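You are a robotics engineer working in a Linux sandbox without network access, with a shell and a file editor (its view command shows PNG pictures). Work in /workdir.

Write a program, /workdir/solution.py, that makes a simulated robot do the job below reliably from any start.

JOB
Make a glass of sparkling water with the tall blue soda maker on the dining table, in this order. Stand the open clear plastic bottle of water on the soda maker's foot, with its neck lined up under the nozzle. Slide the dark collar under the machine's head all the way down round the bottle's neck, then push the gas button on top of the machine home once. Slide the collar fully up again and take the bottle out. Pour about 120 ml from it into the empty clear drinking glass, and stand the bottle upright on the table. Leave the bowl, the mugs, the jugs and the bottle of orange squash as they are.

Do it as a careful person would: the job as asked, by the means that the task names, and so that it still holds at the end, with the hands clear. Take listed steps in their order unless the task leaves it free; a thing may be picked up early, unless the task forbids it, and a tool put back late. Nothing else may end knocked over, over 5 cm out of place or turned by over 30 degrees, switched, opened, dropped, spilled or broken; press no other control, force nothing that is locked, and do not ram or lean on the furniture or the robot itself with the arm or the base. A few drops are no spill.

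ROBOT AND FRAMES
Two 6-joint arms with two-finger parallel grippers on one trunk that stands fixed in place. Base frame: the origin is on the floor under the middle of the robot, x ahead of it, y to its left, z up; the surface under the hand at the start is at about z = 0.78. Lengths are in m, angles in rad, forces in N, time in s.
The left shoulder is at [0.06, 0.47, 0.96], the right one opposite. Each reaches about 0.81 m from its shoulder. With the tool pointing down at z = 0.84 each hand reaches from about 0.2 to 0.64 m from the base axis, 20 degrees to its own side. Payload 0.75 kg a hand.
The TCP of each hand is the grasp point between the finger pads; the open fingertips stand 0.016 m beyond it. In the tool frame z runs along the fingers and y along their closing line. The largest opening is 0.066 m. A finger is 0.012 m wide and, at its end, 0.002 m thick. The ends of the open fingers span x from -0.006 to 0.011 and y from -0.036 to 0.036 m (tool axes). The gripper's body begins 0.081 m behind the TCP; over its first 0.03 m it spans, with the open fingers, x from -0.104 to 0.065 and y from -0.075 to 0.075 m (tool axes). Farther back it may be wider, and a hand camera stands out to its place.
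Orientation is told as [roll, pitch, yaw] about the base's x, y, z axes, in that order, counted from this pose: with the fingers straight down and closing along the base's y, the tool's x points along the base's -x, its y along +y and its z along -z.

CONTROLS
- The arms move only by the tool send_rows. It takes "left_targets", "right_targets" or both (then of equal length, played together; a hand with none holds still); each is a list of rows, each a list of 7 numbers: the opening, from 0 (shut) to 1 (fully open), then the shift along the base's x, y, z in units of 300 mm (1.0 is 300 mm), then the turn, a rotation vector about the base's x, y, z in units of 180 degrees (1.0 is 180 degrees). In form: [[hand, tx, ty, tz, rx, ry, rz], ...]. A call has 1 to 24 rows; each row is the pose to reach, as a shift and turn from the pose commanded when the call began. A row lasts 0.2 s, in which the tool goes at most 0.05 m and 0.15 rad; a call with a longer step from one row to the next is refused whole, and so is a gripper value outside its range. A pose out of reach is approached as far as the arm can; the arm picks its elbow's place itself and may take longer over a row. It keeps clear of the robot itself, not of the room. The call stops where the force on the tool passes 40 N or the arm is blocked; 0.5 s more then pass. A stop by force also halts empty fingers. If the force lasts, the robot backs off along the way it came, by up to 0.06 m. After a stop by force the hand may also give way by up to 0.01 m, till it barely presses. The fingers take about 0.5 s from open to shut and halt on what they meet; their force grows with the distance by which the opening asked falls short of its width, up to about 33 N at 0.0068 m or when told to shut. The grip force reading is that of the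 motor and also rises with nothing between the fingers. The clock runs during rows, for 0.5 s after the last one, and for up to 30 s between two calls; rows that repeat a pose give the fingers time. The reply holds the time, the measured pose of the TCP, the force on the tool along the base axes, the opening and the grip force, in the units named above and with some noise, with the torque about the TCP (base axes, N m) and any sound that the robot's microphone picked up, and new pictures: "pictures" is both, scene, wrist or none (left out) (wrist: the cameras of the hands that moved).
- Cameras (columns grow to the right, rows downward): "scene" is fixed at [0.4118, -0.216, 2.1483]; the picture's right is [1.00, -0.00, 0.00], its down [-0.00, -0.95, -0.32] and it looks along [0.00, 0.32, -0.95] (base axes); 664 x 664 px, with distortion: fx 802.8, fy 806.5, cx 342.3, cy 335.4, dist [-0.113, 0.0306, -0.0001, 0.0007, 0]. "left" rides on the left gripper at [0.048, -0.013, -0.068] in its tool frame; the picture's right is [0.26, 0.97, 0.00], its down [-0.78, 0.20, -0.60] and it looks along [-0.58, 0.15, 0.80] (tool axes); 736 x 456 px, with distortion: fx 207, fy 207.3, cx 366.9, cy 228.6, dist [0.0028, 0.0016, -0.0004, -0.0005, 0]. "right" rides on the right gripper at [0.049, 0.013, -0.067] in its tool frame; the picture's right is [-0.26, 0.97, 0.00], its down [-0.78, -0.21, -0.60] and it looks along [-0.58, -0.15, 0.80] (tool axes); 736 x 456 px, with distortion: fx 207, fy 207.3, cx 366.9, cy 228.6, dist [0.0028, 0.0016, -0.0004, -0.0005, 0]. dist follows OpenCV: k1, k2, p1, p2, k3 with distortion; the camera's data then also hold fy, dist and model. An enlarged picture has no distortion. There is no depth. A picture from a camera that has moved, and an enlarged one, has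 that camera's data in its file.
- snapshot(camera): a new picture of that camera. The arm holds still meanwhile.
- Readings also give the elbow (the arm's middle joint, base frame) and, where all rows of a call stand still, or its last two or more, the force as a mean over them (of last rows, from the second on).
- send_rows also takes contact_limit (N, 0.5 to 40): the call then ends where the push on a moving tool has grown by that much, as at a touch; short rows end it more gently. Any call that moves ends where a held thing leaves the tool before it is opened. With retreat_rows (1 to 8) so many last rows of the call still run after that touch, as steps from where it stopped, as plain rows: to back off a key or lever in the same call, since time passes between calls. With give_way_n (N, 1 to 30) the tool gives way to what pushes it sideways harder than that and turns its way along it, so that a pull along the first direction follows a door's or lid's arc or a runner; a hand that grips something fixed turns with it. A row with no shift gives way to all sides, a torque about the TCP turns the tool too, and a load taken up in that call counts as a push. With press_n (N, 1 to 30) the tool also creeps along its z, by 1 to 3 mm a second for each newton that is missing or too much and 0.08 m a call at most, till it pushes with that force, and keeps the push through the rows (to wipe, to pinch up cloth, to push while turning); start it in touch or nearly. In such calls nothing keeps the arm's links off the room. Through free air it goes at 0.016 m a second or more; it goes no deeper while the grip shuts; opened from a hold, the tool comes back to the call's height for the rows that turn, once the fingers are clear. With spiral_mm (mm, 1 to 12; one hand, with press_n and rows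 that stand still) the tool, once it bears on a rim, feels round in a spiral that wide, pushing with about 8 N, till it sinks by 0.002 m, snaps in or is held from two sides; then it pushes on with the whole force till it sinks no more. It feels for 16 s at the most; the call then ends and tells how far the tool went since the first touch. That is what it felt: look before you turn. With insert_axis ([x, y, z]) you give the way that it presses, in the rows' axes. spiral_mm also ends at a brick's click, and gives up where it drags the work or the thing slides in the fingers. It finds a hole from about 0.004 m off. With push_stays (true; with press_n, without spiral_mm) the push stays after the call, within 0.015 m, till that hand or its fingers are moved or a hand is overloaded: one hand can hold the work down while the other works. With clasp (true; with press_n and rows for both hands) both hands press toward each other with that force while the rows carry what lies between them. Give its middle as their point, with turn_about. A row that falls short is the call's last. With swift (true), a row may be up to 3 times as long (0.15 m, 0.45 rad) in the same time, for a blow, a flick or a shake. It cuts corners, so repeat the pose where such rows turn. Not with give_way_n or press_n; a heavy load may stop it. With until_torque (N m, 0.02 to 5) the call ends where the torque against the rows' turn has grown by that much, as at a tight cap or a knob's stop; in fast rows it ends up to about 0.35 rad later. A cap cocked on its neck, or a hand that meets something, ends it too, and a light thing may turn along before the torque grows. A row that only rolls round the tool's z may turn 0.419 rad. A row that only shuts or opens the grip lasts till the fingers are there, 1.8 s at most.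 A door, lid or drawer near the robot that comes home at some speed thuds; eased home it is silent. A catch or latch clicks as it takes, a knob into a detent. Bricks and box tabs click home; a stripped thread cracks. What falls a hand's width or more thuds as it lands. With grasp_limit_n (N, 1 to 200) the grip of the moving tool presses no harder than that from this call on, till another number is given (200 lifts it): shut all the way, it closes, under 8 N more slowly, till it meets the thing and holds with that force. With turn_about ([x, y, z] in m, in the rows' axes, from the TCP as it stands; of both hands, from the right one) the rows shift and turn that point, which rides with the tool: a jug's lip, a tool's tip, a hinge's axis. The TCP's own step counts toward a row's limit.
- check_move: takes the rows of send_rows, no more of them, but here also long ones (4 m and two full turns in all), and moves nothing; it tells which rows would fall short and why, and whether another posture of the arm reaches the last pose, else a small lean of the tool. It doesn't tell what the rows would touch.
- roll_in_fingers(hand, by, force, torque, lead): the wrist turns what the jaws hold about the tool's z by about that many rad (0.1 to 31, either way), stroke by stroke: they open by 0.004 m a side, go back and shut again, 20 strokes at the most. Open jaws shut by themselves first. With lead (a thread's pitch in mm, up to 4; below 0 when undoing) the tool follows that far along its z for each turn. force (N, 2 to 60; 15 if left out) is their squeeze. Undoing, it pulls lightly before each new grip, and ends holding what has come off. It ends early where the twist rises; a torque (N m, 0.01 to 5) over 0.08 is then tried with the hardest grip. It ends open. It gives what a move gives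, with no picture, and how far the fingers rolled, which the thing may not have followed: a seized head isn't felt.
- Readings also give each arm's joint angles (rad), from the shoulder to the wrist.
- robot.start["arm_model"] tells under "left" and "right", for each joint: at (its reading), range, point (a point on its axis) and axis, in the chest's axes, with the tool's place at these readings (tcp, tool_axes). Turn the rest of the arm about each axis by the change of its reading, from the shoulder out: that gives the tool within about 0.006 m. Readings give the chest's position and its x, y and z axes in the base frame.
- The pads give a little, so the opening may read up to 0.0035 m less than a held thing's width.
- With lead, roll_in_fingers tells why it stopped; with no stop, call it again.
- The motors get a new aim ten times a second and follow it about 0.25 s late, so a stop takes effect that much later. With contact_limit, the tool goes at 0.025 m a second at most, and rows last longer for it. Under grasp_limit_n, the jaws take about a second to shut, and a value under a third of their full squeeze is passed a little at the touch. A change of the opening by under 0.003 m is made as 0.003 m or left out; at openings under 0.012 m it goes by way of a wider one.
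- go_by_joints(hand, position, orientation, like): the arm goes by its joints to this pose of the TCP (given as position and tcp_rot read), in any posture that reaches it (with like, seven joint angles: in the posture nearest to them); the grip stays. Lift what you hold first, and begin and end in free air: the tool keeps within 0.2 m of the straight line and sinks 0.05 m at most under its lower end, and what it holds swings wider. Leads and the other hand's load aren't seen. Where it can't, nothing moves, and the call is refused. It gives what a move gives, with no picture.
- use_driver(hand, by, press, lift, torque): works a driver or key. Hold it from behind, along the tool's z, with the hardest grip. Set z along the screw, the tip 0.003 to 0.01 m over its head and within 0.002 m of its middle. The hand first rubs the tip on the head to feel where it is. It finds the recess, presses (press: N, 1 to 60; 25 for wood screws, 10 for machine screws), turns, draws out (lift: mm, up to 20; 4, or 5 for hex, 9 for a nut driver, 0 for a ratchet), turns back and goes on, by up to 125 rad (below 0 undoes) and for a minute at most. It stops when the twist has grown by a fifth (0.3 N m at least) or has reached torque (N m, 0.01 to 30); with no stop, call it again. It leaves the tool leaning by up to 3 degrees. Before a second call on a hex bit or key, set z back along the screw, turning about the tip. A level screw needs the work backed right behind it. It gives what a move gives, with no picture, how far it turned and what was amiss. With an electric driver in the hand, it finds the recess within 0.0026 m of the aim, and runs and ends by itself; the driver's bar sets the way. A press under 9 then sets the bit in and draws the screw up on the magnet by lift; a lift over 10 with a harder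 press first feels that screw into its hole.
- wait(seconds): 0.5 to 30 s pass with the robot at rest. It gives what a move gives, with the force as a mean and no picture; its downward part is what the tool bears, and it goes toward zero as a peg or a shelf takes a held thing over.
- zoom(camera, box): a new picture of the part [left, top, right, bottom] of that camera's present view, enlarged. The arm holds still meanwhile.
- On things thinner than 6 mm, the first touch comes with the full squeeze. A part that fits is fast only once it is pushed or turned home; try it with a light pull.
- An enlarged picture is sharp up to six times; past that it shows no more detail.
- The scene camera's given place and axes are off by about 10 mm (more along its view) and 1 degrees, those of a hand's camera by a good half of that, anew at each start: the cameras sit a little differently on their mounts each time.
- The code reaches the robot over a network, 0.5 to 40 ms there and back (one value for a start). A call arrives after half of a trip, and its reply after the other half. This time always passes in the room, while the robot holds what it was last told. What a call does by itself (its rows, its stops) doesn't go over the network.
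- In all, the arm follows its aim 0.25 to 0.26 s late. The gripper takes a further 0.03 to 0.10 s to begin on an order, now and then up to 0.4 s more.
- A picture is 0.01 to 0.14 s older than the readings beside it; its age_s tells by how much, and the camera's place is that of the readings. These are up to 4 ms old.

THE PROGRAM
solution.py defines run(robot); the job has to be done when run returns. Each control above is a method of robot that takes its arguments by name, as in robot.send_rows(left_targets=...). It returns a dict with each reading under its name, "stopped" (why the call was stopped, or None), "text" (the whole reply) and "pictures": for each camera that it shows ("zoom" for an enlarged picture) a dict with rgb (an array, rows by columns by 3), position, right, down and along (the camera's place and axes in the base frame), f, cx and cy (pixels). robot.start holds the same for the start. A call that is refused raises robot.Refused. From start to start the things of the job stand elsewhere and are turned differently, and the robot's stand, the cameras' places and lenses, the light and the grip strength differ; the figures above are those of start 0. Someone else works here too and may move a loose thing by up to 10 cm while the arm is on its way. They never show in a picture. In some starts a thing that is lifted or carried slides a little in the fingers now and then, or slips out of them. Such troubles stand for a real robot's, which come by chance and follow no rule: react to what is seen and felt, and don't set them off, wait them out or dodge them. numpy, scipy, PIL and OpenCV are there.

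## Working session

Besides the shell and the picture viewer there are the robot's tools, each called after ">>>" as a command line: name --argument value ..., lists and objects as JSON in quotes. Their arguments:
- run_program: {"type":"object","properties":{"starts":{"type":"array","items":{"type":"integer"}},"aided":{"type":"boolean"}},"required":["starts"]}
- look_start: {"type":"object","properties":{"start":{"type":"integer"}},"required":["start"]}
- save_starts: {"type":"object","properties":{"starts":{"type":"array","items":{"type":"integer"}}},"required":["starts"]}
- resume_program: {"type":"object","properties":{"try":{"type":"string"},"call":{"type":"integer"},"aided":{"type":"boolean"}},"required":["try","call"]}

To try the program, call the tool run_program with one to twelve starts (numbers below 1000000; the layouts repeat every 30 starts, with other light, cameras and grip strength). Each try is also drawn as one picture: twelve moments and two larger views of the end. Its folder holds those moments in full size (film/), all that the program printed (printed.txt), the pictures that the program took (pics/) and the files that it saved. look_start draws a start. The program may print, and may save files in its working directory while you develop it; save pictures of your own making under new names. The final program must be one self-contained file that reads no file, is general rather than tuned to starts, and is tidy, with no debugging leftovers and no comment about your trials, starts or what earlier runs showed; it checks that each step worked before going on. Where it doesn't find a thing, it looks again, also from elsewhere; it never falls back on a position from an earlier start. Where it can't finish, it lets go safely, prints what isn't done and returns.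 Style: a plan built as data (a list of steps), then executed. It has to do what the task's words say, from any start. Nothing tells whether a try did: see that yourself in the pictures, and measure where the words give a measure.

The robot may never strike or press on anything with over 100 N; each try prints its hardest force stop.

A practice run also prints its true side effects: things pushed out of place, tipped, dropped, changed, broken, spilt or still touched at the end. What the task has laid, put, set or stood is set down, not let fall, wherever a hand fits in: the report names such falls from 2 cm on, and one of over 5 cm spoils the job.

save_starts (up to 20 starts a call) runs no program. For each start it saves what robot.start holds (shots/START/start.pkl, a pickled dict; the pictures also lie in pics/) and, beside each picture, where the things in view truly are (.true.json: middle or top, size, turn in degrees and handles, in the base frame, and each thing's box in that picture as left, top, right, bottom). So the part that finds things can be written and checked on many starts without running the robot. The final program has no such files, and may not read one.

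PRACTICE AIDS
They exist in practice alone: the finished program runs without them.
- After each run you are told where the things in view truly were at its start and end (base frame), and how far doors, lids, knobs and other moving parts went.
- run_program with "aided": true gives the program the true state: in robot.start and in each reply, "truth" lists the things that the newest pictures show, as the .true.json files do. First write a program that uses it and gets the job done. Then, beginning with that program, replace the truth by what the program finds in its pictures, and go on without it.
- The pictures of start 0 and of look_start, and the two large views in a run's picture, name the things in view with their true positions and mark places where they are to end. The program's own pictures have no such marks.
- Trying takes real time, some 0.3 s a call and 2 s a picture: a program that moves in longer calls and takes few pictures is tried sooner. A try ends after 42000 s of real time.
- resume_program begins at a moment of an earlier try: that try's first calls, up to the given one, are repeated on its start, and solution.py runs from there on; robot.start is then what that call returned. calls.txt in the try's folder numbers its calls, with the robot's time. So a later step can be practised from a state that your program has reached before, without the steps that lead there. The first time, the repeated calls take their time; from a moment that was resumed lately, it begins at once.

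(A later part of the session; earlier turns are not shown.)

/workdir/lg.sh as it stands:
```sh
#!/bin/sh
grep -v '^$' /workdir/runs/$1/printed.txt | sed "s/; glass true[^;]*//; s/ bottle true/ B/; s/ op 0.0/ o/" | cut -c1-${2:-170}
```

```bash
cd /workdir; ./lg.sh 030_start9 190 | head -120
```

```text
4 t203 move<go<reach_tab<EXP<_run [-136.7, 56.4, 245.3] F[-10, 4, 5] pitch -3.5 roll 91.7 o361
   5 look ('collar',) -> 1.0 [0.72, 0.83] B [3.0, 4.0, 130.0] tilt 0 err [-1.3, 0.8, -0.7]; collar 0.095/0.0939
6 t206 move<settle<reach_tab<EXP<_run [-84.6, 28.2, 245.7] F[-11, 6, 2] pitch -3.8 roll 91.0 o361
   7 look ('collar',) -> 1.0 [0.61, 0.78] B [3.0, 4.0, 130.0] tilt 0 err [-1.3, 0.8, -0.7]; collar 0.095/0.0940
8 t207 move<glide<reach_tab<EXP<_run [-72.7, 20.4, 245.2] F[-11, 7, 2] pitch -4.2 roll 91.0 o361
9 t208 move<glide<reach_tab<EXP<_run [-61.2, 13.6, 246.8] F[-12, 6, 2] pitch -4.3 roll 91.4 o361
10 t209 move<glide<reach_tab<EXP<_run [-49.9, 9.0, 246.0] F[-14, 6, 1] pitch -3.9 roll 91.5 o361
11 t211 set_grip<EXP<_run [-49.5, 8.5, 245.0] F[-14, 6, 1] pitch -3.7 roll 91.3 o067
      TRUE collar 0.0948 machine [0.624, 0.198, 1.006] -89.0 tilt 0 [0.78, 1.232] lag [-0.002, 0.003, 0.018, -0.009, -0.003, 0.007]
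13 t212 move<push<_spied<EXP<_run [-49.3, 8.5, 245.0] F[-10, 4, -12] pitch -3.0 roll 91.3 o064
14 t213 push<_spied<EXP<_run [-49.3, 8.5, 245.3] F[-5, 3, -17] pitch -1.8 roll 91.2 o064
      TRUE collar 0.0948 machine [0.624, 0.198, 1.006] -89.0 tilt 0 [0.78, 1.232] lag [-0.001, 0.046, 0.023, -0.007, 0.011, 0.008]
16 t214 push<_spied<EXP<_run [-48.3, 8.4, 246.4] F[-3, 1, -21] pitch -0.7 roll 91.1 o064
      TRUE collar 0.0947 machine [0.625, 0.198, 1.006] -89.0 tilt 0 [0.78, 1.233] lag [-0.0, 0.058, 0.026, -0.005, 0.014, 0.009]
18 t216 push<_spied<EXP<_run [-47.0, 10.9, 249.2] F[-5, 6, -16] pitch -1.4 roll 90.6 o064
      TRUE collar 0.0946 machine [0.627, 0.199, 1.008] -90.0 tilt 1 [0.78, 1.236] lag [-0.005, 0.056, 0.03, 0.007, 0.046, 0.007]
20 t217 push<_spied<EXP<_run [-46.3, 11.3, 258.1] F[-7, 7, -15] pitch -3.9 roll 90.7 o067
      TRUE collar 0.0856 machine [0.627, 0.2, 1.008] -90.0 tilt 1 [0.78, 1.236] lag [-0.009, 0.058, 0.033, -0.0, 0.043, 0.011]
22 t218 push<_spied<EXP<_run [-47.0, 11.2, 265.5] F[-5, 6, -18] pitch -6.0 roll 90.7 o073
      TRUE collar 0.0779 machine [0.627, 0.2, 1.008] -90.0 tilt 1 [0.78, 1.236] lag [-0.01, 0.058, 0.037, 0.003, 0.046, 0.009]
24 t220 push<_spied<EXP<_run [-46.3, 10.5, 274.7] F[-10, 8, -17] pitch -8.1 roll 90.6 o078
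      TRUE collar 0.0684 machine [0.627, 0.199, 1.008] -90.0 tilt 1 [0.78, 1.237] lag [-0.01, 0.058, 0.038, 0.01, 0.047, 0.005]
26 t221 push<_spied<EXP<_run [-46.9, 10.1, 278.8] F[-10, 10, -17] pitch -9.3 roll 90.5 o084
      TRUE collar 0.0645 machine [0.627, 0.199, 1.008] -89.0 tilt 1 [0.78, 1.237] lag [-0.012, 0.058, 0.039, 0.009, 0.049, 0.007]
28 t222 push<_spied<EXP<_run [-47.6, 9.8, 283.7] F[-9, 10, -16] pitch -10.6 roll 90.4 o09
      TRUE collar 0.0591 machine [0.626, 0.198, 1.008] -89.0 tilt 1 [0.78, 1.237] lag [-0.013, 0.058, 0.041, 0.009, 0.045, 0.009]
30 t224 push<_spied<EXP<_run [-47.9, 9.0, 287.5] F[-9, 9, -18] pitch -11.6 roll 90.4 o095
      TRUE collar 0.0551 machine [0.626, 0.198, 1.008] -89.0 tilt 1 [0.78, 1.236] lag [-0.012, 0.06, 0.042, 0.01, 0.045, 0.007]
32 t225 push<_spied<EXP<_run [-48.1, 8.3, 291.3] F[-12, 7, -18] pitch -12.5 roll 90.5 o098
      TRUE collar 0.0514 machine [0.625, 0.197, 1.008] -89.0 tilt 1 [0.78, 1.237] lag [-0.013, 0.06, 0.043, 0.005, 0.049, 0.009]
34 t226 push<_spied<EXP<_run [-47.4, 7.6, 297.7] F[-10, 9, -17] pitch -13.7 roll 90.3 o106
      TRUE collar 0.0457 machine [0.626, 0.197, 1.009] -89.0 tilt 1 [0.78, 1.237] lag [-0.012, 0.06, 0.041, 0.01, 0.05, 0.007]
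36 t228 set_grip<EXP<_run [-47.5, 7.3, 298.1] F[-5, 2, -3] pitch -13.9 roll 90.3 o106
37 t229 set_grip<EXP<_run [-49.7, 6.7, 305.2] F[-11, 5, -3] pitch -14.7 roll 90.5 o361
      TRUE collar 0.0446 machine [0.624, 0.196, 1.008] -88.0 tilt 1 [0.78, 1.236] lag [-0.001, 0.016, 0.011, -0.0, -0.002, 0.003]
39 t231 move<EXP<_run [-101.4, 36.2, 294.5] F[13, -6, -6] pitch -3.8 roll 91.3 o367
   41 look ('collar',) -> 1.0 [0.69, 0.73, 0.82] B [-1.0, 1.0, 130.0] tilt 0 err [6.7, 6.5, -0.6]; collar 0.0446/0.0435
42 t233 move<go<reach_tab<EXP<_run [-137.3, 56.9, 298.6] F[12, -8, -3] pitch -4.1 roll 91.1 o367
   43 look ('collar',) -> 1.0 [0.73, 0.89] B [-1.0, 1.0, 130.0] tilt 0 err [6.7, 6.5, -0.6]; collar 0.0446/0.0433
44 t235 move<settle<reach_tab<EXP<_run [-84.7, 30.8, 298.8] F[-13, 5, -1] pitch -4.2 roll 91.0 o367
45 t236 move<settle<reach_tab<EXP<_run [-82.7, 29.9, 296.7] F[-10, 8, 1] pitch -4.0 roll 90.8 o367
46 t237 move<settle<reach_tab<EXP<_run [-83.5, 29.2, 294.3] F[13, -7, -5] pitch -3.5 roll 91.1 o367
47 t238 move<settle<reach_tab<EXP<_run [-84.0, 28.8, 297.7] F[1, 1, -8] pitch -4.3 roll 90.6 o367
   48 look ('collar',) -> 1.0 [0.77, 0.69] B [-1.0, 1.0, 130.0] tilt 0 err [6.8, 6.5, -0.6]; collar 0.0446/0.0432
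49 t240 move<glide<reach_tab<EXP<_run [-74.6, 20.5, 300.9] F[-13, 7, 0] pitch -4.8 roll 90.4 o367
50 t241 move<glide<reach_tab<EXP<_run [-61.2, 13.8, 297.5] F[-12, 6, -1] pitch -3.9 roll 91.2 o367
51 t242 move<glide<reach_tab<EXP<_run [-49.0, 9.3, 297.0] F[-19, 8, -1] pitch -4.0 roll 90.4 o367
52 t244 set_grip<EXP<_run [-48.5, 8.6, 295.6] F[-16, 8, -1] pitch -3.7 roll 90.1 o067
      TRUE collar 0.045 machine [0.62, 0.195, 1.006] -88.0 tilt 0 [0.78, 1.232] lag [0.001, 0.004, 0.016, 0.002, 0.001, -0.001]
54 t245 move<push<_spied<EXP<_run [-48.1, 8.5, 295.7] F[-6, 2, -10] pitch -3.5 roll 90.3 o067
55 t246 push<_spied<EXP<_run [-47.1, 8.4, 296.4] F[-7, 2, -14] pitch -2.4 roll 90.2 o064
      TRUE collar 0.045 machine [0.621, 0.195, 1.007] -88.0 tilt 0 [0.78, 1.233] lag [-0.0, 0.045, 0.023, -0.004, 0.005, 0.003]
57 t247 push<_spied<EXP<_run [-45.8, 8.5, 297.4] F[-3, 2, -18] pitch -1.3 roll 90.0 o064
      TRUE collar 0.045 machine [0.622, 0.195, 1.007] -88.0 tilt 1 [0.78, 1.234] lag [0.0, 0.058, 0.028, -0.0, 0.008, 0.003]
59 t249 push<_spied<EXP<_run [-45.2, 9.1, 300.5] F[3, 0, -14] pitch -2.1 roll 89.9 o067
      TRUE collar 0.0429 machine [0.623, 0.196, 1.008] -88.0 tilt 1 [0.78, 1.235] lag [-0.003, 0.056, 0.029, -0.002, 0.041, 0.008]
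61 t250 push<_spied<EXP<_run [-45.0, 10.0, 309.4] F[1, 2, -15] pitch -4.8 roll 89.8 o07
      TRUE collar 0.0338 machine [0.623, 0.196, 1.008] -88.0 tilt 1 [0.78, 1.236] lag [-0.006, 0.058, 0.033, 0.005, 0.036, 0.003]
63 t251 push<_spied<EXP<_run [-45.6, 10.2, 315.6] F[-7, 6, -17] pitch -6.4 roll 90.0 o073
      TRUE collar 0.0272 machine [0.622, 0.196, 1.008] -88.0 tilt 1 [0.78, 1.235] lag [-0.009, 0.058, 0.04, -0.002, 0.043, 0.006]
65 t253 push<_spied<EXP<_run [-45.6, 10.1, 323.2] F[-13, 11, -19] pitch -8.3 roll 89.9 o078
      TRUE collar 0.0193 machine [0.622, 0.196, 1.008] -88.0 tilt 1 [0.78, 1.235] lag [-0.011, 0.058, 0.042, -0.004, 0.044, 0.008]
67 t254 push<_spied<EXP<_run [-45.9, 10.0, 328.6] F[-13, 11, -18] pitch -9.7 roll 89.8 o087
      TRUE collar 0.0136 machine [0.622, 0.196, 1.008] -88.0 tilt 1 [0.78, 1.235] lag [-0.012, 0.058, 0.044, -0.0, 0.038, 0.006]
69 t255 push<_spied<EXP<_run [-45.4, 9.8, 331.9] F[-11, 11, -20] pitch -10.3 roll 89.4 o09
      TRUE collar 0.0109 machine [0.622, 0.196, 1.008] -88.0 tilt 1 [0.78, 1.236] lag [-0.012, 0.058, 0.044, 0.007, 0.048, 0.006]
71 t256 push<_spied<EXP<_run [-45.7, 9.3, 336.5] F[-12, 11, -20] pitch -11.4 roll 89.5 o095
      TRUE collar 0.0061 machine [0.622, 0.196, 1.008] -88.0 tilt 1 [0.78, 1.235] lag [-0.011, 0.058, 0.044, 0.012, 0.048, -0.001]
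73 t257 push<_spied<EXP<_run [-46.1, 8.8, 340.6] F[-12, 8, -20] pitch -12.4 roll 89.5 o101
      TRUE collar 0.0018 machine [0.622, 0.195, 1.008] -88.0 tilt 1 [0.78, 1.235] lag [-0.013, 0.06, 0.044, 0.009, 0.049, 0.003]
75 t259 set_grip<EXP<_run [-46.0, 8.4, 340.3] F[-2, 2, -6] pitch -12.3 roll 89.3 o101
76 t260 set_grip<EXP<_run [-45.0, 8.4, 333.8] F[1, 0, -5] pitch -11.0 roll 89.0 o342
      TRUE collar 0.0038 machine [0.623, 0.195, 1.009] -88.0 tilt 2 [0.78, 1.239] lag [-0.003, 0.028, 0.016, 0.006, 0.023, 0.008]
78 t262 move<EXP<_run [-101.7, 37.6, 340.7] F[13, -6, -4] pitch -4.1 roll 91.2 o361
   80 look ('collar',) -> 1.0 [0.72, 0.85, 0.86] B [-5.0, -1.0, 130.0] tilt 0 err [14.5, 9.8, -0.6]; collar 0.0039/0.0014
```

```bash
cd /workdir; ./lg.sh 031_start9 190 | head -190; cat tools/t_tilt.py
```

```text
4 t203 move<go<grip_tab<slide_collar<EXP<_run [-144.3, 57.2, 246.0] F[2, -1, 8] pitch -5.5 roll 91.9 o361
5 t205 set_grip<grip_tab<slide_collar<EXP<_run [-144.6, 57.6, 245.1] F[1, -1, 9] pitch -5.6 roll 92.0 o26
      TRUE collar 0.095 machine [0.624, 0.198, 1.006] -89.0 tilt 0 [0.78, 1.232] believed 0.0942
   7 look ('collar',) -> 1.0 [0.69, 0.83] B [3.0, 4.0, 130.0] tilt 0 err [-1.0, 0.6, -0.7]; collar 0.095/0.0944
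8 t207 move<settle<grip_tab<slide_collar<EXP<_run [-98.3, 29.8, 248.2] F[-12, 5, 2] pitch -6.1 roll 91.4 o26
   9 look ('collar',) -> 1.0 [0.62, 0.84] B [3.0, 4.0, 130.0] tilt 0 err [-1.0, 0.6, -0.7]; collar 0.095/0.0945
10 t209 move<glide<grip_tab<slide_collar<EXP<_run [-82.8, 23.8, 248.0] F[-12, 7, 2] pitch -6.1 roll 90.9 o26
11 t210 move<glide<grip_tab<slide_collar<EXP<_run [-72.2, 15.7, 248.2] F[-11, 6, 2] pitch -6.2 roll 91.3 o26
12 t211 move<glide<grip_tab<slide_collar<EXP<_run [-58.0, 7.4, 246.8] F[-12, 8, 2] pitch -5.8 roll 91.3 o26
13 t212 set_grip<grip_tab<slide_collar<EXP<_run [-57.0, 6.8, 246.8] F[-13, 8, 3] pitch -5.8 roll 91.3 o07
      TRUE collar 0.0942 machine [0.624, 0.198, 1.006] -89.0 tilt 0 [0.78, 1.232] believed 0.0945
15 t214 move<push<drive_tab<lift_tab<slide_collar<EXP<_run [-56.9, 6.8, 246.8] F[0, 1, -11] pitch -5.3 roll 91.2 o07
16 t215 push<drive_tab<lift_tab<slide_collar<EXP<_run [-57.1, 6.8, 247.1] F[-3, 1, -16] pitch -4.1 roll 91.2 o067
17 t216 push<drive_tab<lift_tab<slide_collar<EXP<_run [-56.5, 6.6, 247.6] F[-7, 4, -20] pitch -3.0 roll 91.2 o067
18 t217 push<drive_tab<lift_tab<slide_collar<EXP<_run [-55.7, 7.9, 250.7] F[-3, 3, -13] pitch -3.7 roll 91.0 o07
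19 t219 push<drive_tab<lift_tab<slide_collar<EXP<_run [-55.3, 9.2, 257.7] F[-1, 2, -16] pitch -5.7 roll 90.7 o076
20 t220 push<drive_tab<lift_tab<slide_collar<EXP<_run [-55.1, 9.1, 264.2] F[-10, 7, -17] pitch -7.3 roll 90.7 o081
21 t221 push<drive_tab<lift_tab<slide_collar<EXP<_run [-54.0, 8.6, 275.3] F[-10, 10, -16] pitch -9.7 roll 90.6 o095
22 t223 push<drive_tab<lift_tab<slide_collar<EXP<_run [-53.5, 8.1, 282.8] F[-9, 10, -18] pitch -11.6 roll 90.6 o104
23 t224 push<drive_tab<lift_tab<slide_collar<EXP<_run [-54.5, 7.3, 293.3] F[-9, 9, -17] pitch -14.2 roll 90.6 o115
      TRUE collar 0.0567 machine [0.625, 0.198, 1.011] -89.0 tilt 3 [0.78, 1.243] believed 0.0489
   25 look () -> 1.0 [0.55] B [-1.0, 4.0, 137.0] tilt 3 err [3.0, 0.6, -7.7]; collar 0.0567/0.0489
26 t227 move<lift_tab<slide_collar<EXP<_run [-60.9, 6.5, 289.1] F[4, -2, -4] pitch -6.6 roll 90.9 o076
27 t228 move<push<drive_tab<lift_tab<slide_collar<EXP<_run [-61.2, 6.5, 288.9] F[-4, 1, -10] pitch -6.1 roll 90.9 o073
28 t230 push<drive_tab<lift_tab<slide_collar<EXP<_run [-60.9, 6.4, 289.3] F[-7, 4, -15] pitch -4.7 roll 90.8 o073
29 t231 push<drive_tab<lift_tab<slide_collar<EXP<_run [-59.6, 6.2, 290.5] F[-4, 0, -20] pitch -3.5 roll 90.6 o07
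30 t232 push<drive_tab<lift_tab<slide_collar<EXP<_run [-58.3, 8.4, 294.0] F[-3, 4, -13] pitch -4.4 roll 90.2 o073
31 t234 push<drive_tab<lift_tab<slide_collar<EXP<_run [-57.6, 9.5, 298.1] F[-7, 4, -17] pitch -5.6 roll 90.1 o076
32 t235 push<drive_tab<lift_tab<slide_collar<EXP<_run [-58.0, 9.8, 306.6] F[-9, 7, -18] pitch -7.7 roll 90.3 o084
33 t236 push<drive_tab<lift_tab<slide_collar<EXP<_run [-57.4, 9.3, 316.2] F[-10, 10, -18] pitch -10.0 roll 90.3 o095
34 t237 push<drive_tab<lift_tab<slide_collar<EXP<_run [-57.1, 8.2, 325.4] F[-10, 10, -16] pitch -11.9 roll 90.3 o104
35 t238 push<drive_tab<lift_tab<slide_collar<EXP<_run [-57.5, 7.4, 331.6] F[-12, 10, -17] pitch -13.2 roll 90.2 o109
      TRUE collar 0.0177 machine [0.62, 0.198, 1.011] -89.0 tilt 3 [0.78, 1.242] believed 0.0105
   37 look () -> 1.0 [0.75] B [-5.0, 4.0, 137.0] tilt 3 err [7.0, 0.6, -7.7]; collar 0.0177/0.0105
38 t241 move<lift_tab<slide_collar<EXP<_run [-61.2, 6.9, 330.1] F[-8, 2, -7] pitch -6.6 roll 90.6 o076
39 t242 move<push<drive_tab<lift_tab<slide_collar<EXP<_run [-61.6, 7.0, 329.9] F[0, -2, -9] pitch -5.8 roll 90.6 o076
40 t243 push<drive_tab<lift_tab<slide_collar<EXP<_run [-61.7, 7.0, 329.9] F[-7, 3, -15] pitch -5.4 roll 90.5 o073
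41 t244 push<drive_tab<lift_tab<slide_collar<EXP<_run [-60.1, 6.9, 331.1] F[-5, 2, -16] pitch -5.0 roll 90.1 o073
42 t245 push<drive_tab<lift_tab<slide_collar<EXP<_run [-58.7, 6.7, 332.1] F[-4, 2, -18] pitch -4.3 roll 89.9 o073
43 t246 push<drive_tab<lift_tab<slide_collar<EXP<_run [-58.6, 6.9, 332.4] F[4, -5, -13] pitch -4.4 roll 90.2 o073
44 t248 push<drive_tab<lift_tab<slide_collar<EXP<_run [-57.9, 8.5, 335.0] F[2, 0, -11] pitch -5.2 roll 89.8 o076
45 t249 push<drive_tab<lift_tab<slide_collar<EXP<_run [-58.3, 8.8, 337.9] F[4, 2, -12] pitch -6.2 roll 89.7 o078
46 t250 push<drive_tab<lift_tab<slide_collar<EXP<_run [-58.8, 8.7, 340.3] F[4, 0, -14] pitch -7.0 roll 89.8 o081
47 t251 push<drive_tab<lift_tab<slide_collar<EXP<_run [-59.5, 8.8, 343.8] F[-1, 3, -14] pitch -8.1 roll 89.9 o084
48 t252 push<drive_tab<lift_tab<slide_collar<EXP<_run [-59.2, 8.6, 345.7] F[-10, 6, -18] pitch -8.5 roll 90.1 o087
49 t253 push<drive_tab<lift_tab<slide_collar<EXP<_run [-59.8, 8.7, 348.8] F[-8, 8, -18] pitch -9.4 roll 89.9 o09
      TRUE collar -0.0 machine [0.617, 0.199, 1.011] -89.0 tilt 3 [0.78, 1.242] believed -0.0
   51 look () -> 1.0 [0.76] B [-8.0, 5.0, 137.0] tilt 3 err [10.0, -0.4, -7.7]; collar -0.0/-0.0000
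52 t256 move<lift_tab<slide_collar<EXP<_run [-61.2, 7.8, 348.4] F[-11, 3, -7] pitch -6.5 roll 90.4 o078
      TRUE collar 0.0 machine [0.615, 0.198, 1.011] -89.0 tilt 2 [0.78, 1.241] believed -0.0
54 t257 set_grip<slide_collar<EXP<_run [-60.6, 7.3, 344.6] F[-6, 1, -7] pitch -5.7 roll 90.6 o255
      TRUE collar 0.0 machine [0.616, 0.198, 1.011] -89.0 tilt 3 [0.78, 1.242] believed -0.0
56 t259 move<glide<slide_collar<EXP<_run [-86.5, 25.6, 344.1] F[13, -7, -3] pitch -2.8 roll 90.5 o258
57 t260 move<glide<slide_collar<EXP<_run [-114.6, 39.8, 341.3] F[13, -6, -3] pitch -0.1 roll 90.5 o258
   59 look ('collar',) -> 1.0 [0.72, 0.83, 0.76] B [-15.0, 4.0, 130.0] tilt 0 err [17.0, 0.6, -0.7]; collar 0.0/-0.0005
60 t262 move<slide_collar<EXP<_run [-152.1, 61.8, 342.3] F[12, -6, 0] pitch 0.2 roll 90.6 o258
None
61 t263 move<go<slide_collar<EXP<_run [-143.2, 59.7, 341.8] F[-8, 5, 0] pitch 0.2 roll 90.1 o258
   62 look ('bottle',) -> 1.0 [0.79, 0.68] base [2.2, 4.1, 15.5] B [-15.0, 4.0, 130.0] tilt 0 err [17.2, 0.1, -0.5]; collar 0.0/-0.0005
63 t265 move<go<grip_tab<slide_collar<EXP<_run [-144.7, 57.1, 340.8] F[-1, -2, 7] pitch -0.1 roll 90.7 o258
      TRUE collar 0.0 machine [0.606, 0.198, 1.006] -89.0 tilt 0 [0.78, 1.232] believed 0.0
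   65 look ('collar',) -> 1.0 [0.78, 0.81] B [-15.0, 4.0, 130.0] tilt 0 err [17.2, 0.1, -0.5]; collar 0.0/-0.0008
66 t267 move<settle<grip_tab<slide_collar<EXP<_run [-97.3, 33.0, 340.6] F[-11, 7, -4] pitch 0.2 roll 90.7 o258
67 t268 move<settle<grip_tab<slide_collar<EXP<_run [-97.0, 29.2, 341.5] F[-11, 6, 0] pitch 0.0 roll 90.7 o258
68 t269 move<settle<grip_tab<slide_collar<EXP<_run [-96.4, 30.7, 341.8] F[10, -7, -2] pitch 0.2 roll 90.5 o258
   69 look ('collar',) -> 1.0 [0.85, 0.8] B [-15.0, 4.0, 130.0] tilt 0 err [17.2, 0.1, -0.5]; collar 0.0/-0.0007
70 t270 move<glide<grip_tab<slide_collar<EXP<_run [-84.9, 23.5, 340.5] F[-11, 6, 0] pitch 0.1 roll 90.8 o258
71 t272 move<glide<grip_tab<slide_collar<EXP<_run [-69.9, 16.9, 343.7] F[-11, 8, -2] pitch -0.1 roll 90.2 o258
72 t273 move<glide<grip_tab<slide_collar<EXP<_run [-59.2, 8.0, 344.1] F[-18, 10, -3] pitch -0.1 roll 91.0 o26
73 t274 move<settle<grip_tab<slide_collar<EXP<_run [-58.0, 7.0, 344.6] F[-18, 9, 1] pitch -0.2 roll 90.4 o26
74 t275 move<settle<grip_tab<slide_collar<EXP<_run [-58.4, 6.6, 343.8] F[-3, 1, 9] pitch -0.5 roll 91.3 o263
75 t276 move<settle<grip_tab<slide_collar<EXP<_run [-59.9, 6.6, 343.6] F[7, -8, -4] pitch -0.2 roll 90.8 o258
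76 t277 move<settle<grip_tab<slide_collar<EXP<_run [-59.8, 6.6, 343.3] F[-16, 5, 3] pitch -0.1 roll 90.4 o263
77 t278 move<settle<grip_tab<slide_collar<EXP<_run [-58.7, 6.9, 343.4] F[-17, 6, 2] pitch -0.2 roll 91.0 o266
78 t280 set_grip<grip_tab<slide_collar<EXP<_run [-57.7, 6.8, 343.9] F[-13, 2, 4] pitch -0.5 roll 90.6 o064
      TRUE collar 0.0003 machine [0.607, 0.198, 1.007] -89.0 tilt 0 [0.78, 1.233] believed 0.0
80 t281 move<push<drive_tab<slide_collar<EXP<_run [-57.9, 6.8, 343.7] F[-7, -3, 10] pitch -0.7 roll 90.5 o064
81 t282 push<drive_tab<slide_collar<EXP<_run [-59.8, 6.8, 342.2] F[-6, -3, 13] pitch -1.9 roll 90.6 o064
82 t283 push<drive_tab<slide_collar<EXP<_run [-59.8, 6.9, 341.8] F[-4, -2, 18] pitch -3.2 roll 90.6 o067
83 t284 push<drive_tab<slide_collar<EXP<_run [-60.0, 6.7, 341.5] F[-1, -3, 25] pitch -4.2 roll 90.6 o067
84 t286 push<drive_tab<slide_collar<EXP<_run [-59.9, 6.6, 341.2] F[-5, -5, 29] pitch -5.6 roll 90.7 o07
85 t287 push<drive_tab<slide_collar<EXP<_run [-59.6, 6.4, 332.0] F[-8, -2, 30] pitch -5.7 roll 90.9 o07
86 t288 push<drive_tab<slide_collar<EXP<_run [-59.5, 6.4, 324.7] F[-16, 1, 29] pitch -5.9 roll 90.9 o073
87 t289 push<drive_tab<slide_collar<EXP<_run [-59.4, 6.2, 314.0] F[-15, 2, 30] pitch -5.9 roll 90.9 o073
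88 t290 push<drive_tab<slide_collar<EXP<_run [-59.3, 6.2, 304.6] F[-18, 4, 29] pitch -5.8 roll 91.0 o073
89 t291 push<drive_tab<slide_collar<EXP<_run [-59.3, 6.2, 293.0] F[-18, 5, 29] pitch -5.7 roll 91.0 o07
90 t292 push<drive_tab<slide_collar<EXP<_run [-59.5, 6.2, 281.3] F[-16, 3, 29] pitch -5.6 roll 91.0 o07
91 t294 push<drive_tab<slide_collar<EXP<_run [-59.6, 6.3, 270.1] F[-9, -1, 28] pitch -5.4 roll 91.0 o07
92 t295 push<drive_tab<slide_collar<EXP<_run [-59.7, 6.2, 258.7] F[-11, 3, 28] pitch -5.6 roll 90.7 o07
93 t296 push<drive_tab<slide_collar<EXP<_run [-59.4, 6.2, 254.3] F[-18, 6, 29] pitch -5.6 roll 90.8 o07
94 t297 push<drive_tab<slide_collar<EXP<_run [-59.4, 6.0, 248.2] F[-15, 5, 29] pitch -5.4 roll 90.8 o07
95 t298 push<drive_tab<slide_collar<EXP<_run [-59.4, 6.1, 246.9] F[-16, 6, 31] pitch -6.1 roll 90.8 o073
      TRUE collar 0.095 machine [0.606, 0.198, 1.006] -89.0 tilt 0 [0.78, 1.232] believed 0.095
97 t299 set_grip<slide_collar<EXP<_run [-59.5, 6.0, 246.9] F[-5, 0, 1] pitch -6.1 roll 90.8 o073
98 t301 set_grip<slide_collar<EXP<_run [-56.8, 10.7, 245.7] F[0, 0, 3] pitch -6.0 roll 90.3 o263
      TRUE collar 0.095 machine [0.606, 0.198, 1.006] -89.0 tilt 0 [0.78, 1.232] believed 0.095
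100 t302 move<glide<slide_collar<EXP<_run [-82.9, 27.2, 243.2] F[12, -5, -9] pitch -2.8 roll 90.5 o263
101 t304 move<glide<slide_collar<EXP<_run [-112.7, 41.4, 246.5] F[12, -4, -8] pitch -0.1 roll 91.5 o263
   103 look ('collar',) -> 1.0 [0.67, 0.68, 0.83] B [2.0, 3.0, 130.0] tilt 0 err [0.2, 1.1, -0.5]; collar 0.095/0.0945
104 t306 move<slide_collar<EXP<_run [-153.4, 61.1, 246.2] F[11, -8, -5] pitch 0.3 roll 91.8 o263
None
105 t307 move<go<grip_tab<slide_collar<EXP<_run [-144.2, 61.9, 250.3] F[0, 0, -12] pitch 8.7 roll 90.6 o263
      TRUE collar 0.095 machine [0.606, 0.198, 1.006] -89.0 tilt 0 [0.78, 1.232] believed 0.0945
   107 look ('collar',) -> 1.0 [0.73, 0.83] B [2.0, 3.0, 130.0] tilt 0 err [0.2, 1.1, -0.5]; collar 0.095/0.0947
108 t309 move<settle<grip_tab<slide_collar<EXP<_run [-96.3, 30.0, 246.6] F[-12, 5, 0] pitch 9.0 roll 91.5 o263
   109 look ('collar',) -> 1.0 [0.67, 0.94] B [2.0, 3.0, 130.0] tilt 0 err [0.2, 1.1, -0.5]; collar 0.095/0.0950
110 t311 move<glide<grip_tab<slide_collar<EXP<_run [-83.8, 21.8, 245.6] F[-12, 6, -1] pitch 9.0 roll 91.3 o263
111 t312 move<glide<grip_tab<slide_collar<EXP<_run [-70.4, 16.0, 245.8] F[-13, 6, 0] pitch 8.9 roll 90.9 o263
112 t313 move<glide<grip_tab<slide_collar<EXP<_run [-59.1, 6.4, 247.5] F[-13, 7, 0] pitch 8.8 roll 90.6 o263
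113 t314 move<settle<grip_tab<slide_collar<EXP<_run [-57.4, 9.0, 245.2] F[-12, 6, -2] pitch 9.4 roll 91.2 o263
114 t315 move<settle<grip_tab<slide_collar<EXP<_run [-56.7, 9.4, 247.9] F[3, 0, -7] pitch 9.1 roll 90.9 o263
115 t316 move<settle<grip_tab<slide_collar<EXP<_run [-59.0, 7.3, 245.7] F[3, 0, 8] pitch 8.8 roll 90.8 o263
116 t318 move<settle<grip_tab<slide_collar<EXP<_run [-57.9, 8.5, 245.0] F[-1, -1, -11] pitch 9.3 roll 91.4 o263
117 t318 move<settle<grip_tab<slide_collar<EXP<_run [-57.6, 7.8, 248.0] F[2, -3, -7] pitch 8.9 roll 90.8 o263
118 t320 set_grip<grip_tab<slide_collar<EXP<_run [-56.9, 9.2, 248.3] F[0, -2, -4] pitch 9.0 roll 90.4 o081
      TRUE collar 0.0948 machine [0.606, 0.198, 1.006] -89.0 tilt 0 [0.78, 1.232] believed 0.095
120 t321 move<push<drive_tab<lift_tab<slide_collar<EXP<_run [-57.0, 9.2, 248.2] F[1, 0, -6] pitch 9.0 roll 90.4 o081
121 t322 push<drive_tab<lift_tab<slide_collar<EXP<_run [-56.9, 9.2, 248.3] F[2, 2, -14] pitch 10.1 roll 90.5 o084
122 t323 push<drive_tab<lift_tab<slide_collar<EXP<_run [-55.5, 8.8, 249.9] F[4, -1, -19] pitch 11.3 roll 90.4 o087
123 t325 push<drive_tab<lift_tab<slide_collar<EXP<_run [-52.6, 11.0, 257.6] F[17, -6, -15] pitch 9.1 roll 90.0 o073
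124 t326 push<drive_tab<lift_tab<slide_collar<EXP<_run [-51.6, 11.3, 266.6] F[17, -4, -15] pitch 6.2 roll 89.3 o067
125 t328 push<drive_tab<lift_tab<slide_collar<EXP<_run [-52.0, 10.1, 273.5] F[10, -4, -15] pitch 4.1 roll 89.0 o067
126 t329 push<drive_tab<lift_tab<slide_collar<EXP<_run [-52.0, 9.5, 284.5] F[8, -2, -14] pitch 0.9 roll 88.9 o081
127 t330 push<drive_tab<lift_tab<slide_collar<EXP<_run [-52.9, 8.7, 292.8] F[11, -3, -13] pitch -1.6 roll 88.9 o098
128 t332 push<drive_tab<lift_tab<slide_collar<EXP<_run [-54.9, 7.0, 301.9] F[13, -2, -14] pitch -4.3 roll 89.3 o12
      TRUE collar 0.0865 machine [0.602, 0.199, 1.03] -87.0 tilt 17 [0.78, 1.279] believed 0.0404
   130 look () -> 0.0 [0.18] B [34.0, 5.0, 125.0] tilt 17 err [-31.8, -0.9, 4.5]; collar 0.0865/0.0404
131 t335 move<lift_tab<slide_collar<EXP<_run [-59.2, 6.7, 301.7] F[-3, 2, -12] pitch 8.9 roll 88.7 o081
132 t337 move<push<drive_tab<lift_tab<slide_collar<EXP<_run [-59.6, 6.7, 301.7] F[-3, 0, -11] pitch 9.3 roll 87.8 o078
133 t338 push<drive_tab<lift_tab<slide_collar<EXP<_run [-58.2, 6.4, 302.8] F[-1, 1, -14] pitch 10.4 roll 87.3 o076
134 t339 push<drive_tab<lift_tab<slide_collar<EXP<_run [-57.2, 6.6, 303.1] F[3, -1, -19] pitch 11.5 roll 87.1 o076
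135 t341 push<drive_tab<lift_tab<slide_collar<EXP<_run [-55.6, 9.7, 309.0] F[10, -3, -12] pitch 8.8 roll 87.1 o087
136 t342 push<drive_tab<lift_tab<slide_collar<EXP<_run [-54.5, 10.1, 319.1] F[10, -1, -11] pitch 5.5 roll 86.9 o118
      TRUE collar 0.0863 machine [0.594, 0.201, 1.034] -86.0 tilt 26 [0.78, 1.287] believed 0.0232
   138 look () -> 0.0 [0.25] B [55.0, 7.0, 115.0] tilt 26 err [-52.8, -2.9, 14.5]; collar 0.0863/0.0232
139 t345 move<lift_tab<slide_collar<EXP<_run [-57.6, 10.1, 319.0] F[0, 2, -10] pitch 8.7 roll 87.7 o109
      TRUE collar 0.0862 machine [0.591, 0.201, 1.033] -86.0 tilt 25 [0.78, 1.287] believed 0.0232
   141 look () -> 0.0 [0.18] B [54.0, 7.0, 116.0] tilt 25 err [-51.8, -2.9, 13.5]; collar 0.0862/0.0232
142 t347 move<lift_tab<slide_collar<EXP<_run [-57.3, 10.0, 319.3] F[-7, 5, -1] pitch 9.0 roll 87.5 o109
      TRUE collar 0.0862 machine [0.591, 0.201, 1.033] -86.0 tilt 25 [0.78, 1.287] believed 0.0232
   144 look () -> 0.0 [0.19] B [54.0, 6.0, 116.0] tilt 25 err [-51.8, -1.9, 13.5]; collar 0.0862/0.0232
145 t349 move<lift_tab<slide_collar<EXP<_run [-56.7, 9.8, 319.3] F[-13, 6, -3] pitch 9.0 roll 88.0 o109
      TRUE collar 0.0862 machine [0.592, 0.201, 1.034] -86.0 tilt 26 [0.78, 1.287] believed 0.023
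   147 look () -> 0.0 [0.17] B [55.0, 6.0, 116.0] tilt 26 err [-52.8, -1.9, 13.5]; collar 0.0862/0.0230
148 t351 move<lift_tab<slide_collar<EXP<_run [-56.6, 9.8, 319.2] F[2, 0, 6] pitch 9.1 roll 87.7 o109
      TRUE collar 0.0863 machine [0.592, 0.201, 1.034] -86.0 tilt 26 [0.78, 1.287] believed 0.023
   150 look () -> 0.0 [0.19] B [55.0, 6.0, 116.0] tilt 26 err [-52.8, -1.9, 13.5]; collar 0.0863/0.0230
151 t352 move<lift_tab<slide_collar<EXP<_run [-56.7, 9.9, 319.1] F[4, 1, 6] pitch 9.1 roll 87.9 o109
      TRUE collar 0.0863 machine [0.592, 0.201, 1.033] -86.0 tilt 26 [0.78, 1.287] believed 0.0231
   153 look () -> 0.0 [0.18] B [55.0, 6.0, 116.0] tilt 26 err [-52.8, -1.9, 13.5]; collar 0.0863/0.0231
154 t354 move<lift_tab<slide_collar<EXP<_run [-56.8, 9.7, 319.2] F[2, 0, 6] pitch 9.0 roll 88.0 o109
      TRUE collar 0.0863 machine [0.592, 0.201, 1.033] -86.0 tilt 26 [0.78, 1.287] believed 0.0232
   156 look () -> 0.0 [0.17] B [55.0, 6.0, 116.0] tilt 26 err [-52.8, -1.9, 13.5]; collar 0.0863/0.0232
157 t356 move<lift_tab<slide_collar<EXP<_run [-56.9, 9.6, 319.1] F[-2, 2, 4] pitch 9.0 roll 87.6 o109
      TRUE collar 0.0863 machine [0.592, 0.201, 1.033] -86.0 tilt 26 [0.78, 1.287] believed 0.0231
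159 t358 set_grip<slide_collar<EXP<_run [-57.8, 8.5, 318.8] F[0, 2, 4] pitch 9.0 roll 90.3 o269
      TRUE collar 0.0694 machine [0.839, 0.181, 0.902] -89.0 tilt 91 [0.775, 1.028] believed 0.0231
161 t359 move<glide<slide_collar<EXP<_run [-85.1, 25.8, 318.7] F[14, -8, 0] pitch 4.9 roll 90.4 o269
162 t361 move<glide<slide_collar<EXP<_run [-113.8, 40.0, 318.7] F[14, -6, -1] pitch -0.2 roll 90.9 o269
165 t364 swing<rise<views<find_machine<recheck_machine<slide_collar<E [-217.6, 101.3, 341.4] F[12, -6, 1] pitch 4.4 roll 5.9 o269
166 t367 swing<rise<views<find_machine<recheck_machine<slide_collar<E [-325.1, -7.6, 397.5] F[-6, 10, -12] pitch 70.4 roll 71.5 o269
   169 look ('collar',) -> 0.0 [0.1, 0.29, 0.32, 0.34, 0.37, 0.55, 0.59, 0.0] B [145.0, -38.0, -11.0] tilt 76 err [-142.8, 42.1, 140.5]; collar 0.0694/0.0231
the collar is not where it was seen
import sys; sys.path.insert(0,'/workdir/tools')
from rp import *
R=Run(sys.argv[1]); ims=[];lab=[]
for l in R.views:
    if l['on_hand'] and 'spy' in l['by']:
        v,B,l=R.get(l); t=time.time()
        B.loosen('machine',[.005,.005,.005,.03,.05,.03]); s=B.observe(v,'machine',.33)
        m=B.pose('machine'); tip=B.pose('hand',v.reading).place((0,0,.016)); tcp=B.pose('hand',v.reading).p
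        T=l['truth']; print(l['n'],round(s,2),'tilt',dg(m.R[:2,2]),T['soda maker']['tilt'],'depth tip',mm(.342-m.inverse().place(tip)[2]),'tcp',mm(.342-m.inverse().place(tcp)[2]),'true',mm(T['soda maker collar']['now']),'flat',mm(TABLE+.342-tcp[2]),round(time.time()-t,1))
        ims.append(np.ascontiguousarray(np.rot90(overlay(B,v,['machine'],.8),1))); lab.append(str(l['n']))
show(ims[::len(ims)//3][:3],3,1,lab[::len(ims)//3][:3])
```

```bash
cd /workdir; python3 tools/t_tilt.py 030_start9; python3 tools/t_tilt.py 031_start9; cat tools/rp.py | head -60
```

```text
12 0.57 tilt [-0.2, 0.2] 0 depth tip 95.1 tcp 96.0 true 94.8 flat 97.3 0.4
15 0.56 tilt [-0.0, 0.1] 0 depth tip 97.3 tcp 97.7 true 94.8 flat 97.5 0.4
17 0.55 tilt [0.2, 0.1] 0 depth tip 96.7 tcp 96.9 true 94.7 flat 96.4 0.4
19 0.57 tilt [0.7, 0.3] 1 depth tip 94.6 tcp 95.0 true 94.6 flat 94.0 0.4
21 0.58 tilt [0.6, 0.4] 1 depth tip 84.2 tcp 85.4 true 85.6 flat 85.0 0.3
23 0.59 tilt [0.7, 0.4] 1 depth tip 76.3 tcp 78.1 true 77.9 flat 77.6 0.4
25 0.6 tilt [1.0, 0.3] 1 depth tip 68.5 tcp 70.9 true 68.4 flat 69.0 0.4
27 0.64 tilt [0.9, 0.2] 1 depth tip 64.0 tcp 66.7 true 64.5 flat 64.9 0.3
29 0.61 tilt [0.9, 0.2] 1 depth tip 58.6 tcp 61.7 true 59.1 flat 59.7 0.3
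31 0.61 tilt [0.8, 0.3] 1 depth tip 53.7 tcp 57.1 true 55.1 flat 55.8 0.3
33 0.58 tilt [0.9, 0.2] 1 depth tip 50.2 tcp 53.8 true 51.4 flat 52.1 0.4
35 0.58 tilt [0.4, 0.4] 1 depth tip 32.3 tcp 36.3 true 45.7 flat 39.6 0.4
38 0.58 tilt [0.7, 0.0] 1 depth tip 33.0 tcp 37.2 true 44.6 flat 36.7 0.5
53 0.71 tilt [-0.0, -0.0] 0 depth tip 45.2 tcp 46.2 true 45.0 flat 46.6 0.4
56 0.73 tilt [0.3, -0.0] 0 depth tip 44.6 tcp 45.4 true 45.0 flat 45.5 0.4
58 0.74 tilt [0.5, 0.0] 1 depth tip 44.9 tcp 45.4 true 45.0 flat 44.9 0.4
60 0.74 tilt [0.7, 0.0] 1 depth tip 43.0 tcp 43.7 true 42.9 flat 42.2 0.4
62 0.78 tilt [0.8, 0.1] 1 depth tip 32.7 tcp 34.3 true 33.8 flat 32.7 0.6
64 0.78 tilt [0.7, 0.0] 1 depth tip 24.7 tcp 26.8 true 27.2 flat 25.7 0.5
66 0.76 tilt [0.8, 0.1] 1 depth tip 19.3 tcp 21.8 true 19.3 flat 19.8 0.5
68 0.78 tilt [0.7, 0.1] 1 depth tip 12.5 tcp 15.4 true 13.6 flat 13.8 0.5
70 0.77 tilt [0.8, 0.0] 1 depth tip 9.1 tcp 12.2 true 10.9 flat 10.3 0.5
72 0.73 tilt [0.8, 0.0] 1 depth tip 3.9 tcp 7.3 true 6.1 flat 5.5 0.4
74 0.76 tilt [0.8, -0.0] 1 depth tip -2.3 tcp 1.5 true 1.8 flat -0.0 0.4
77 0.73 tilt [0.1, 0.6] 2 depth tip -13.4 tcp -9.8 true 3.8 flat -6.8 0.3
6 0.71 tilt [0.3, -0.1] 0 depth tip 97.5 tcp 99.2 true 95.0 flat 97.6 0.5
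14 0.49 tilt [-0.1, 0.1] 0 depth tip 93.1 tcp 94.7 true 94.2 flat 95.5 0.3
24 0.57 tilt [2.1, 0.4] 3 depth tip 55.5 tcp 59.7 true 56.7 flat 53.0 0.5
36 0.75 tilt [1.9, 0.2] 3 depth tip 17.4 tcp 21.4 true 17.7 flat 14.9 0.4
50 0.78 tilt [1.7, 0.2] 3 depth tip 3.3 tcp 6.2 true -0.0 flat 0.4 0.4
53 0.78 tilt [1.7, 0.2] 2 depth tip 9.8 tcp 11.5 true 0.0 flat 7.1 0.4
55 0.76 tilt [1.9, -0.0] 3 depth tip 7.3 tcp 9.3 true 0.0 flat 4.2 0.4
64 0.78 tilt [-0.1, 0.0] 0 depth tip 0.9 tcp 0.9 true 0.0 flat 1.3 0.4
79 0.84 tilt [0.5, -0.0] 0 depth tip 1.1 tcp 1.3 true 0.3 flat -0.5 0.5
96 0.52 tilt [0.0, -0.0] 0 depth tip 94.5 tcp 96.2 true 95.0 flat 96.2 0.4
99 0.55 tilt [-0.1, 0.1] 0 depth tip 95.1 tcp 96.7 true 95.0 flat 97.0 0.4
106 0.75 tilt [-0.1, 0.0] 0 depth tip 93.6 tcp 91.2 true 95.0 flat 92.0 0.5
119 0.61 tilt [0.2, -0.1] 0 depth tip 97.2 tcp 94.7 true 94.8 flat 94.0 0.4
129 0.22 tilt [0.0, 0.0] 17 depth tip 38.9 tcp 40.1 true 86.5 flat 40.4 0.5
137 0.25 tilt [0.0, 0.0] 26 depth tip 24.5 tcp 22.9 true 86.3 flat 23.2 0.5
140 0.2 tilt [0.0, 0.0] 25 depth tip 25.4 tcp 23.0 true 86.2 flat 23.2 0.3
143 0.2 tilt [0.0, 0.0] 25 depth tip 25.2 tcp 22.7 true 86.2 flat 22.9 0.3
146 0.19 tilt [0.0, 0.0] 26 depth tip 25.2 tcp 22.7 true 86.2 flat 22.9 0.3
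149 0.18 tilt [0.0, 0.0] 26 depth tip 25.3 tcp 22.8 true 86.3 flat 23.0 0.3
152 0.18 tilt [0.0, 0.0] 26 depth tip 25.4 tcp 22.9 true 86.3 flat 23.1 0.3
155 0.19 tilt [0.0, 0.0] 26 depth tip 25.3 tcp 22.8 true 86.3 flat 23.0 0.3
158 0.2 tilt [0.0, 0.0] 26 depth tip 25.4 tcp 22.9 true 86.3 flat 23.1 0.3
160 0.34 tilt [-4.5, -2.6] 91 depth tip -6.9 tcp -9.2 true 69.4 flat -4.3 0.3
"offline access to a run's logged views"
import sys,json,pickle,time,glob
sys.path.insert(0,'/workdir/tools')
exec(open('/workdir/parts/a_geom.py').read()+open('/workdir/parts/b_vision.py').read())
from viz import *
np.set_printoptions(linewidth=200,suppress=True)
def mm(v): return np.round(np.asarray(v)*1000,1).tolist()
def dg(v): return np.round(np.degrees(v),1).tolist()
class Run:
    def __init__(s,name):
        s.dir=sorted(glob.glob(f'/workdir/runs/{name}*'))[0]; L=pickle.load(open(s.dir+'/log.pkl','rb')); s.log=L['log']; s.start=L['start']; s.K=Linkage(s.start,'left'); s.KR=Linkage(s.start,'right')
        s.views=[l for l in s.log if l['k']=='view']
    def get(s,l):
        if isinstance(l,int): l=[v for v in s.views if v['n']==l][0]
        p,rd=l['view']; p=dict(p); p['rgb']=cv2.imdecode(p['rgb'],1)
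        on=l.get('on_hand',rd is not None); rd=rd or s.views[0]['view'][1]; v=View(p,Reading(Pose(*rd[0]),rd[1],Pose(*rd[2]),rd[3]),on)
        B=Belief(s.KR if l.get('side')=='right' else s.K); st=l['state']; B.x=st['x'].copy(); B.P=st['P'].copy(); B.home={k:Pose(*a) for k,a in st['home'].items()}; B.parent=dict(st['parent'])
        if 'bottle' in B.home and int(s.dir.split('/')[-1][:3])<27: h=B.home['bottle']; B.home['bottle']=h.shifted(h.R[:,2]*(NECK-.218))
        return v,B,l
def picture(f):
    p=json.load(open(f.replace('.png','.json'))); p['rgb']=cv2.imread(f)[:,:,::-1].copy(); return p
def start_of(s):
    r=pickle.load(open(f'/workdir/shots/{s}/start.pkl','rb')); T={t['name']:t for t in json.load(open(f'/workdir/shots/{s}/pics/000_scene.true.json'))['things']}
    K=Linkage(r,'left'); tool=tool_reading(r,'left'); q=K.joints(r); rd=Reading(tool,q,K.forward(q)[0].inverse()@tool,r['left_opening']); return r,T,K,rd
if __name__=='__main__':
    R=Run(sys.argv[1]); ims=[];lab=[]; sc=float(sys.argv[3])
    for n in sys.argv[4:]:
        v,B,l=R.get(int(n)); names=[t for t in l['tag'] if t in B.home]
        sh=[round(float(B.observe(v,t,.3)),2) for t in names]
        ims.append(overlay(B,v,names,sc,upright=True)); lab.append(f'{n} {sh}')
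    show(ims,int(sys.argv[2]),1,lab)
```

```bash
cd /workdir; for r in runs/02[2-9]* runs/01[5-9]*; do f=$r/printed.txt; python3 - "$f" <<'E'
import sys,re,numpy as np
rows=[]
for l in open(sys.argv[1]):
    if 'slide_collar' in l or 'drive_tab' in l:
        m=re.search(r'push.*\[(-?[\d.]+), (-?[\d.]+), (-?[\d.]+)\] F\[(-?\d+), (-?\d+), (-?\d+)\]',l)
        if m: rows.append([float(x) for x in m.groups()])
if rows:
    r=np.array(rows); mid=(r[:,2]>260)&(r[:,2]<325); f=r[mid,5]
    print(sys.argv[1].split('/')[1], 'down',np.median(f[f>0]) if (f>0).any() else None,'up',np.median(f[f<0]) if (f<0).any() else None)
E
done
```

```text
022_start2 down 13.0 up -12.0
022_start21 down 14.0 up -13.0
022_start7 down 16.0 up -10.0
027_start0 down 13.5 up -12.0
027_start2 down 14.0 up -10.0
027_start6 down 23.0 up -12.0
027_start7 down 17.0 up -11.5
028_start10 down 15.5 up -11.0
028_start31 down 25.0 up -11.5
028_start33 down 27.0 up -17.0
028_start34 down 22.0 up -12.0
028_start35 down 16.0 up -14.5
028_start38 down 17.0 up -16.0
028_start41 down 16.0 up -11.5
028_start42 down 16.0 up -11.0
028_start43 down 26.0 up -12.5
028_start44 down 14.0 up -11.0
028_start45 down 27.0 up -15.0
028_start9 down 28.0 up -13.0
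```

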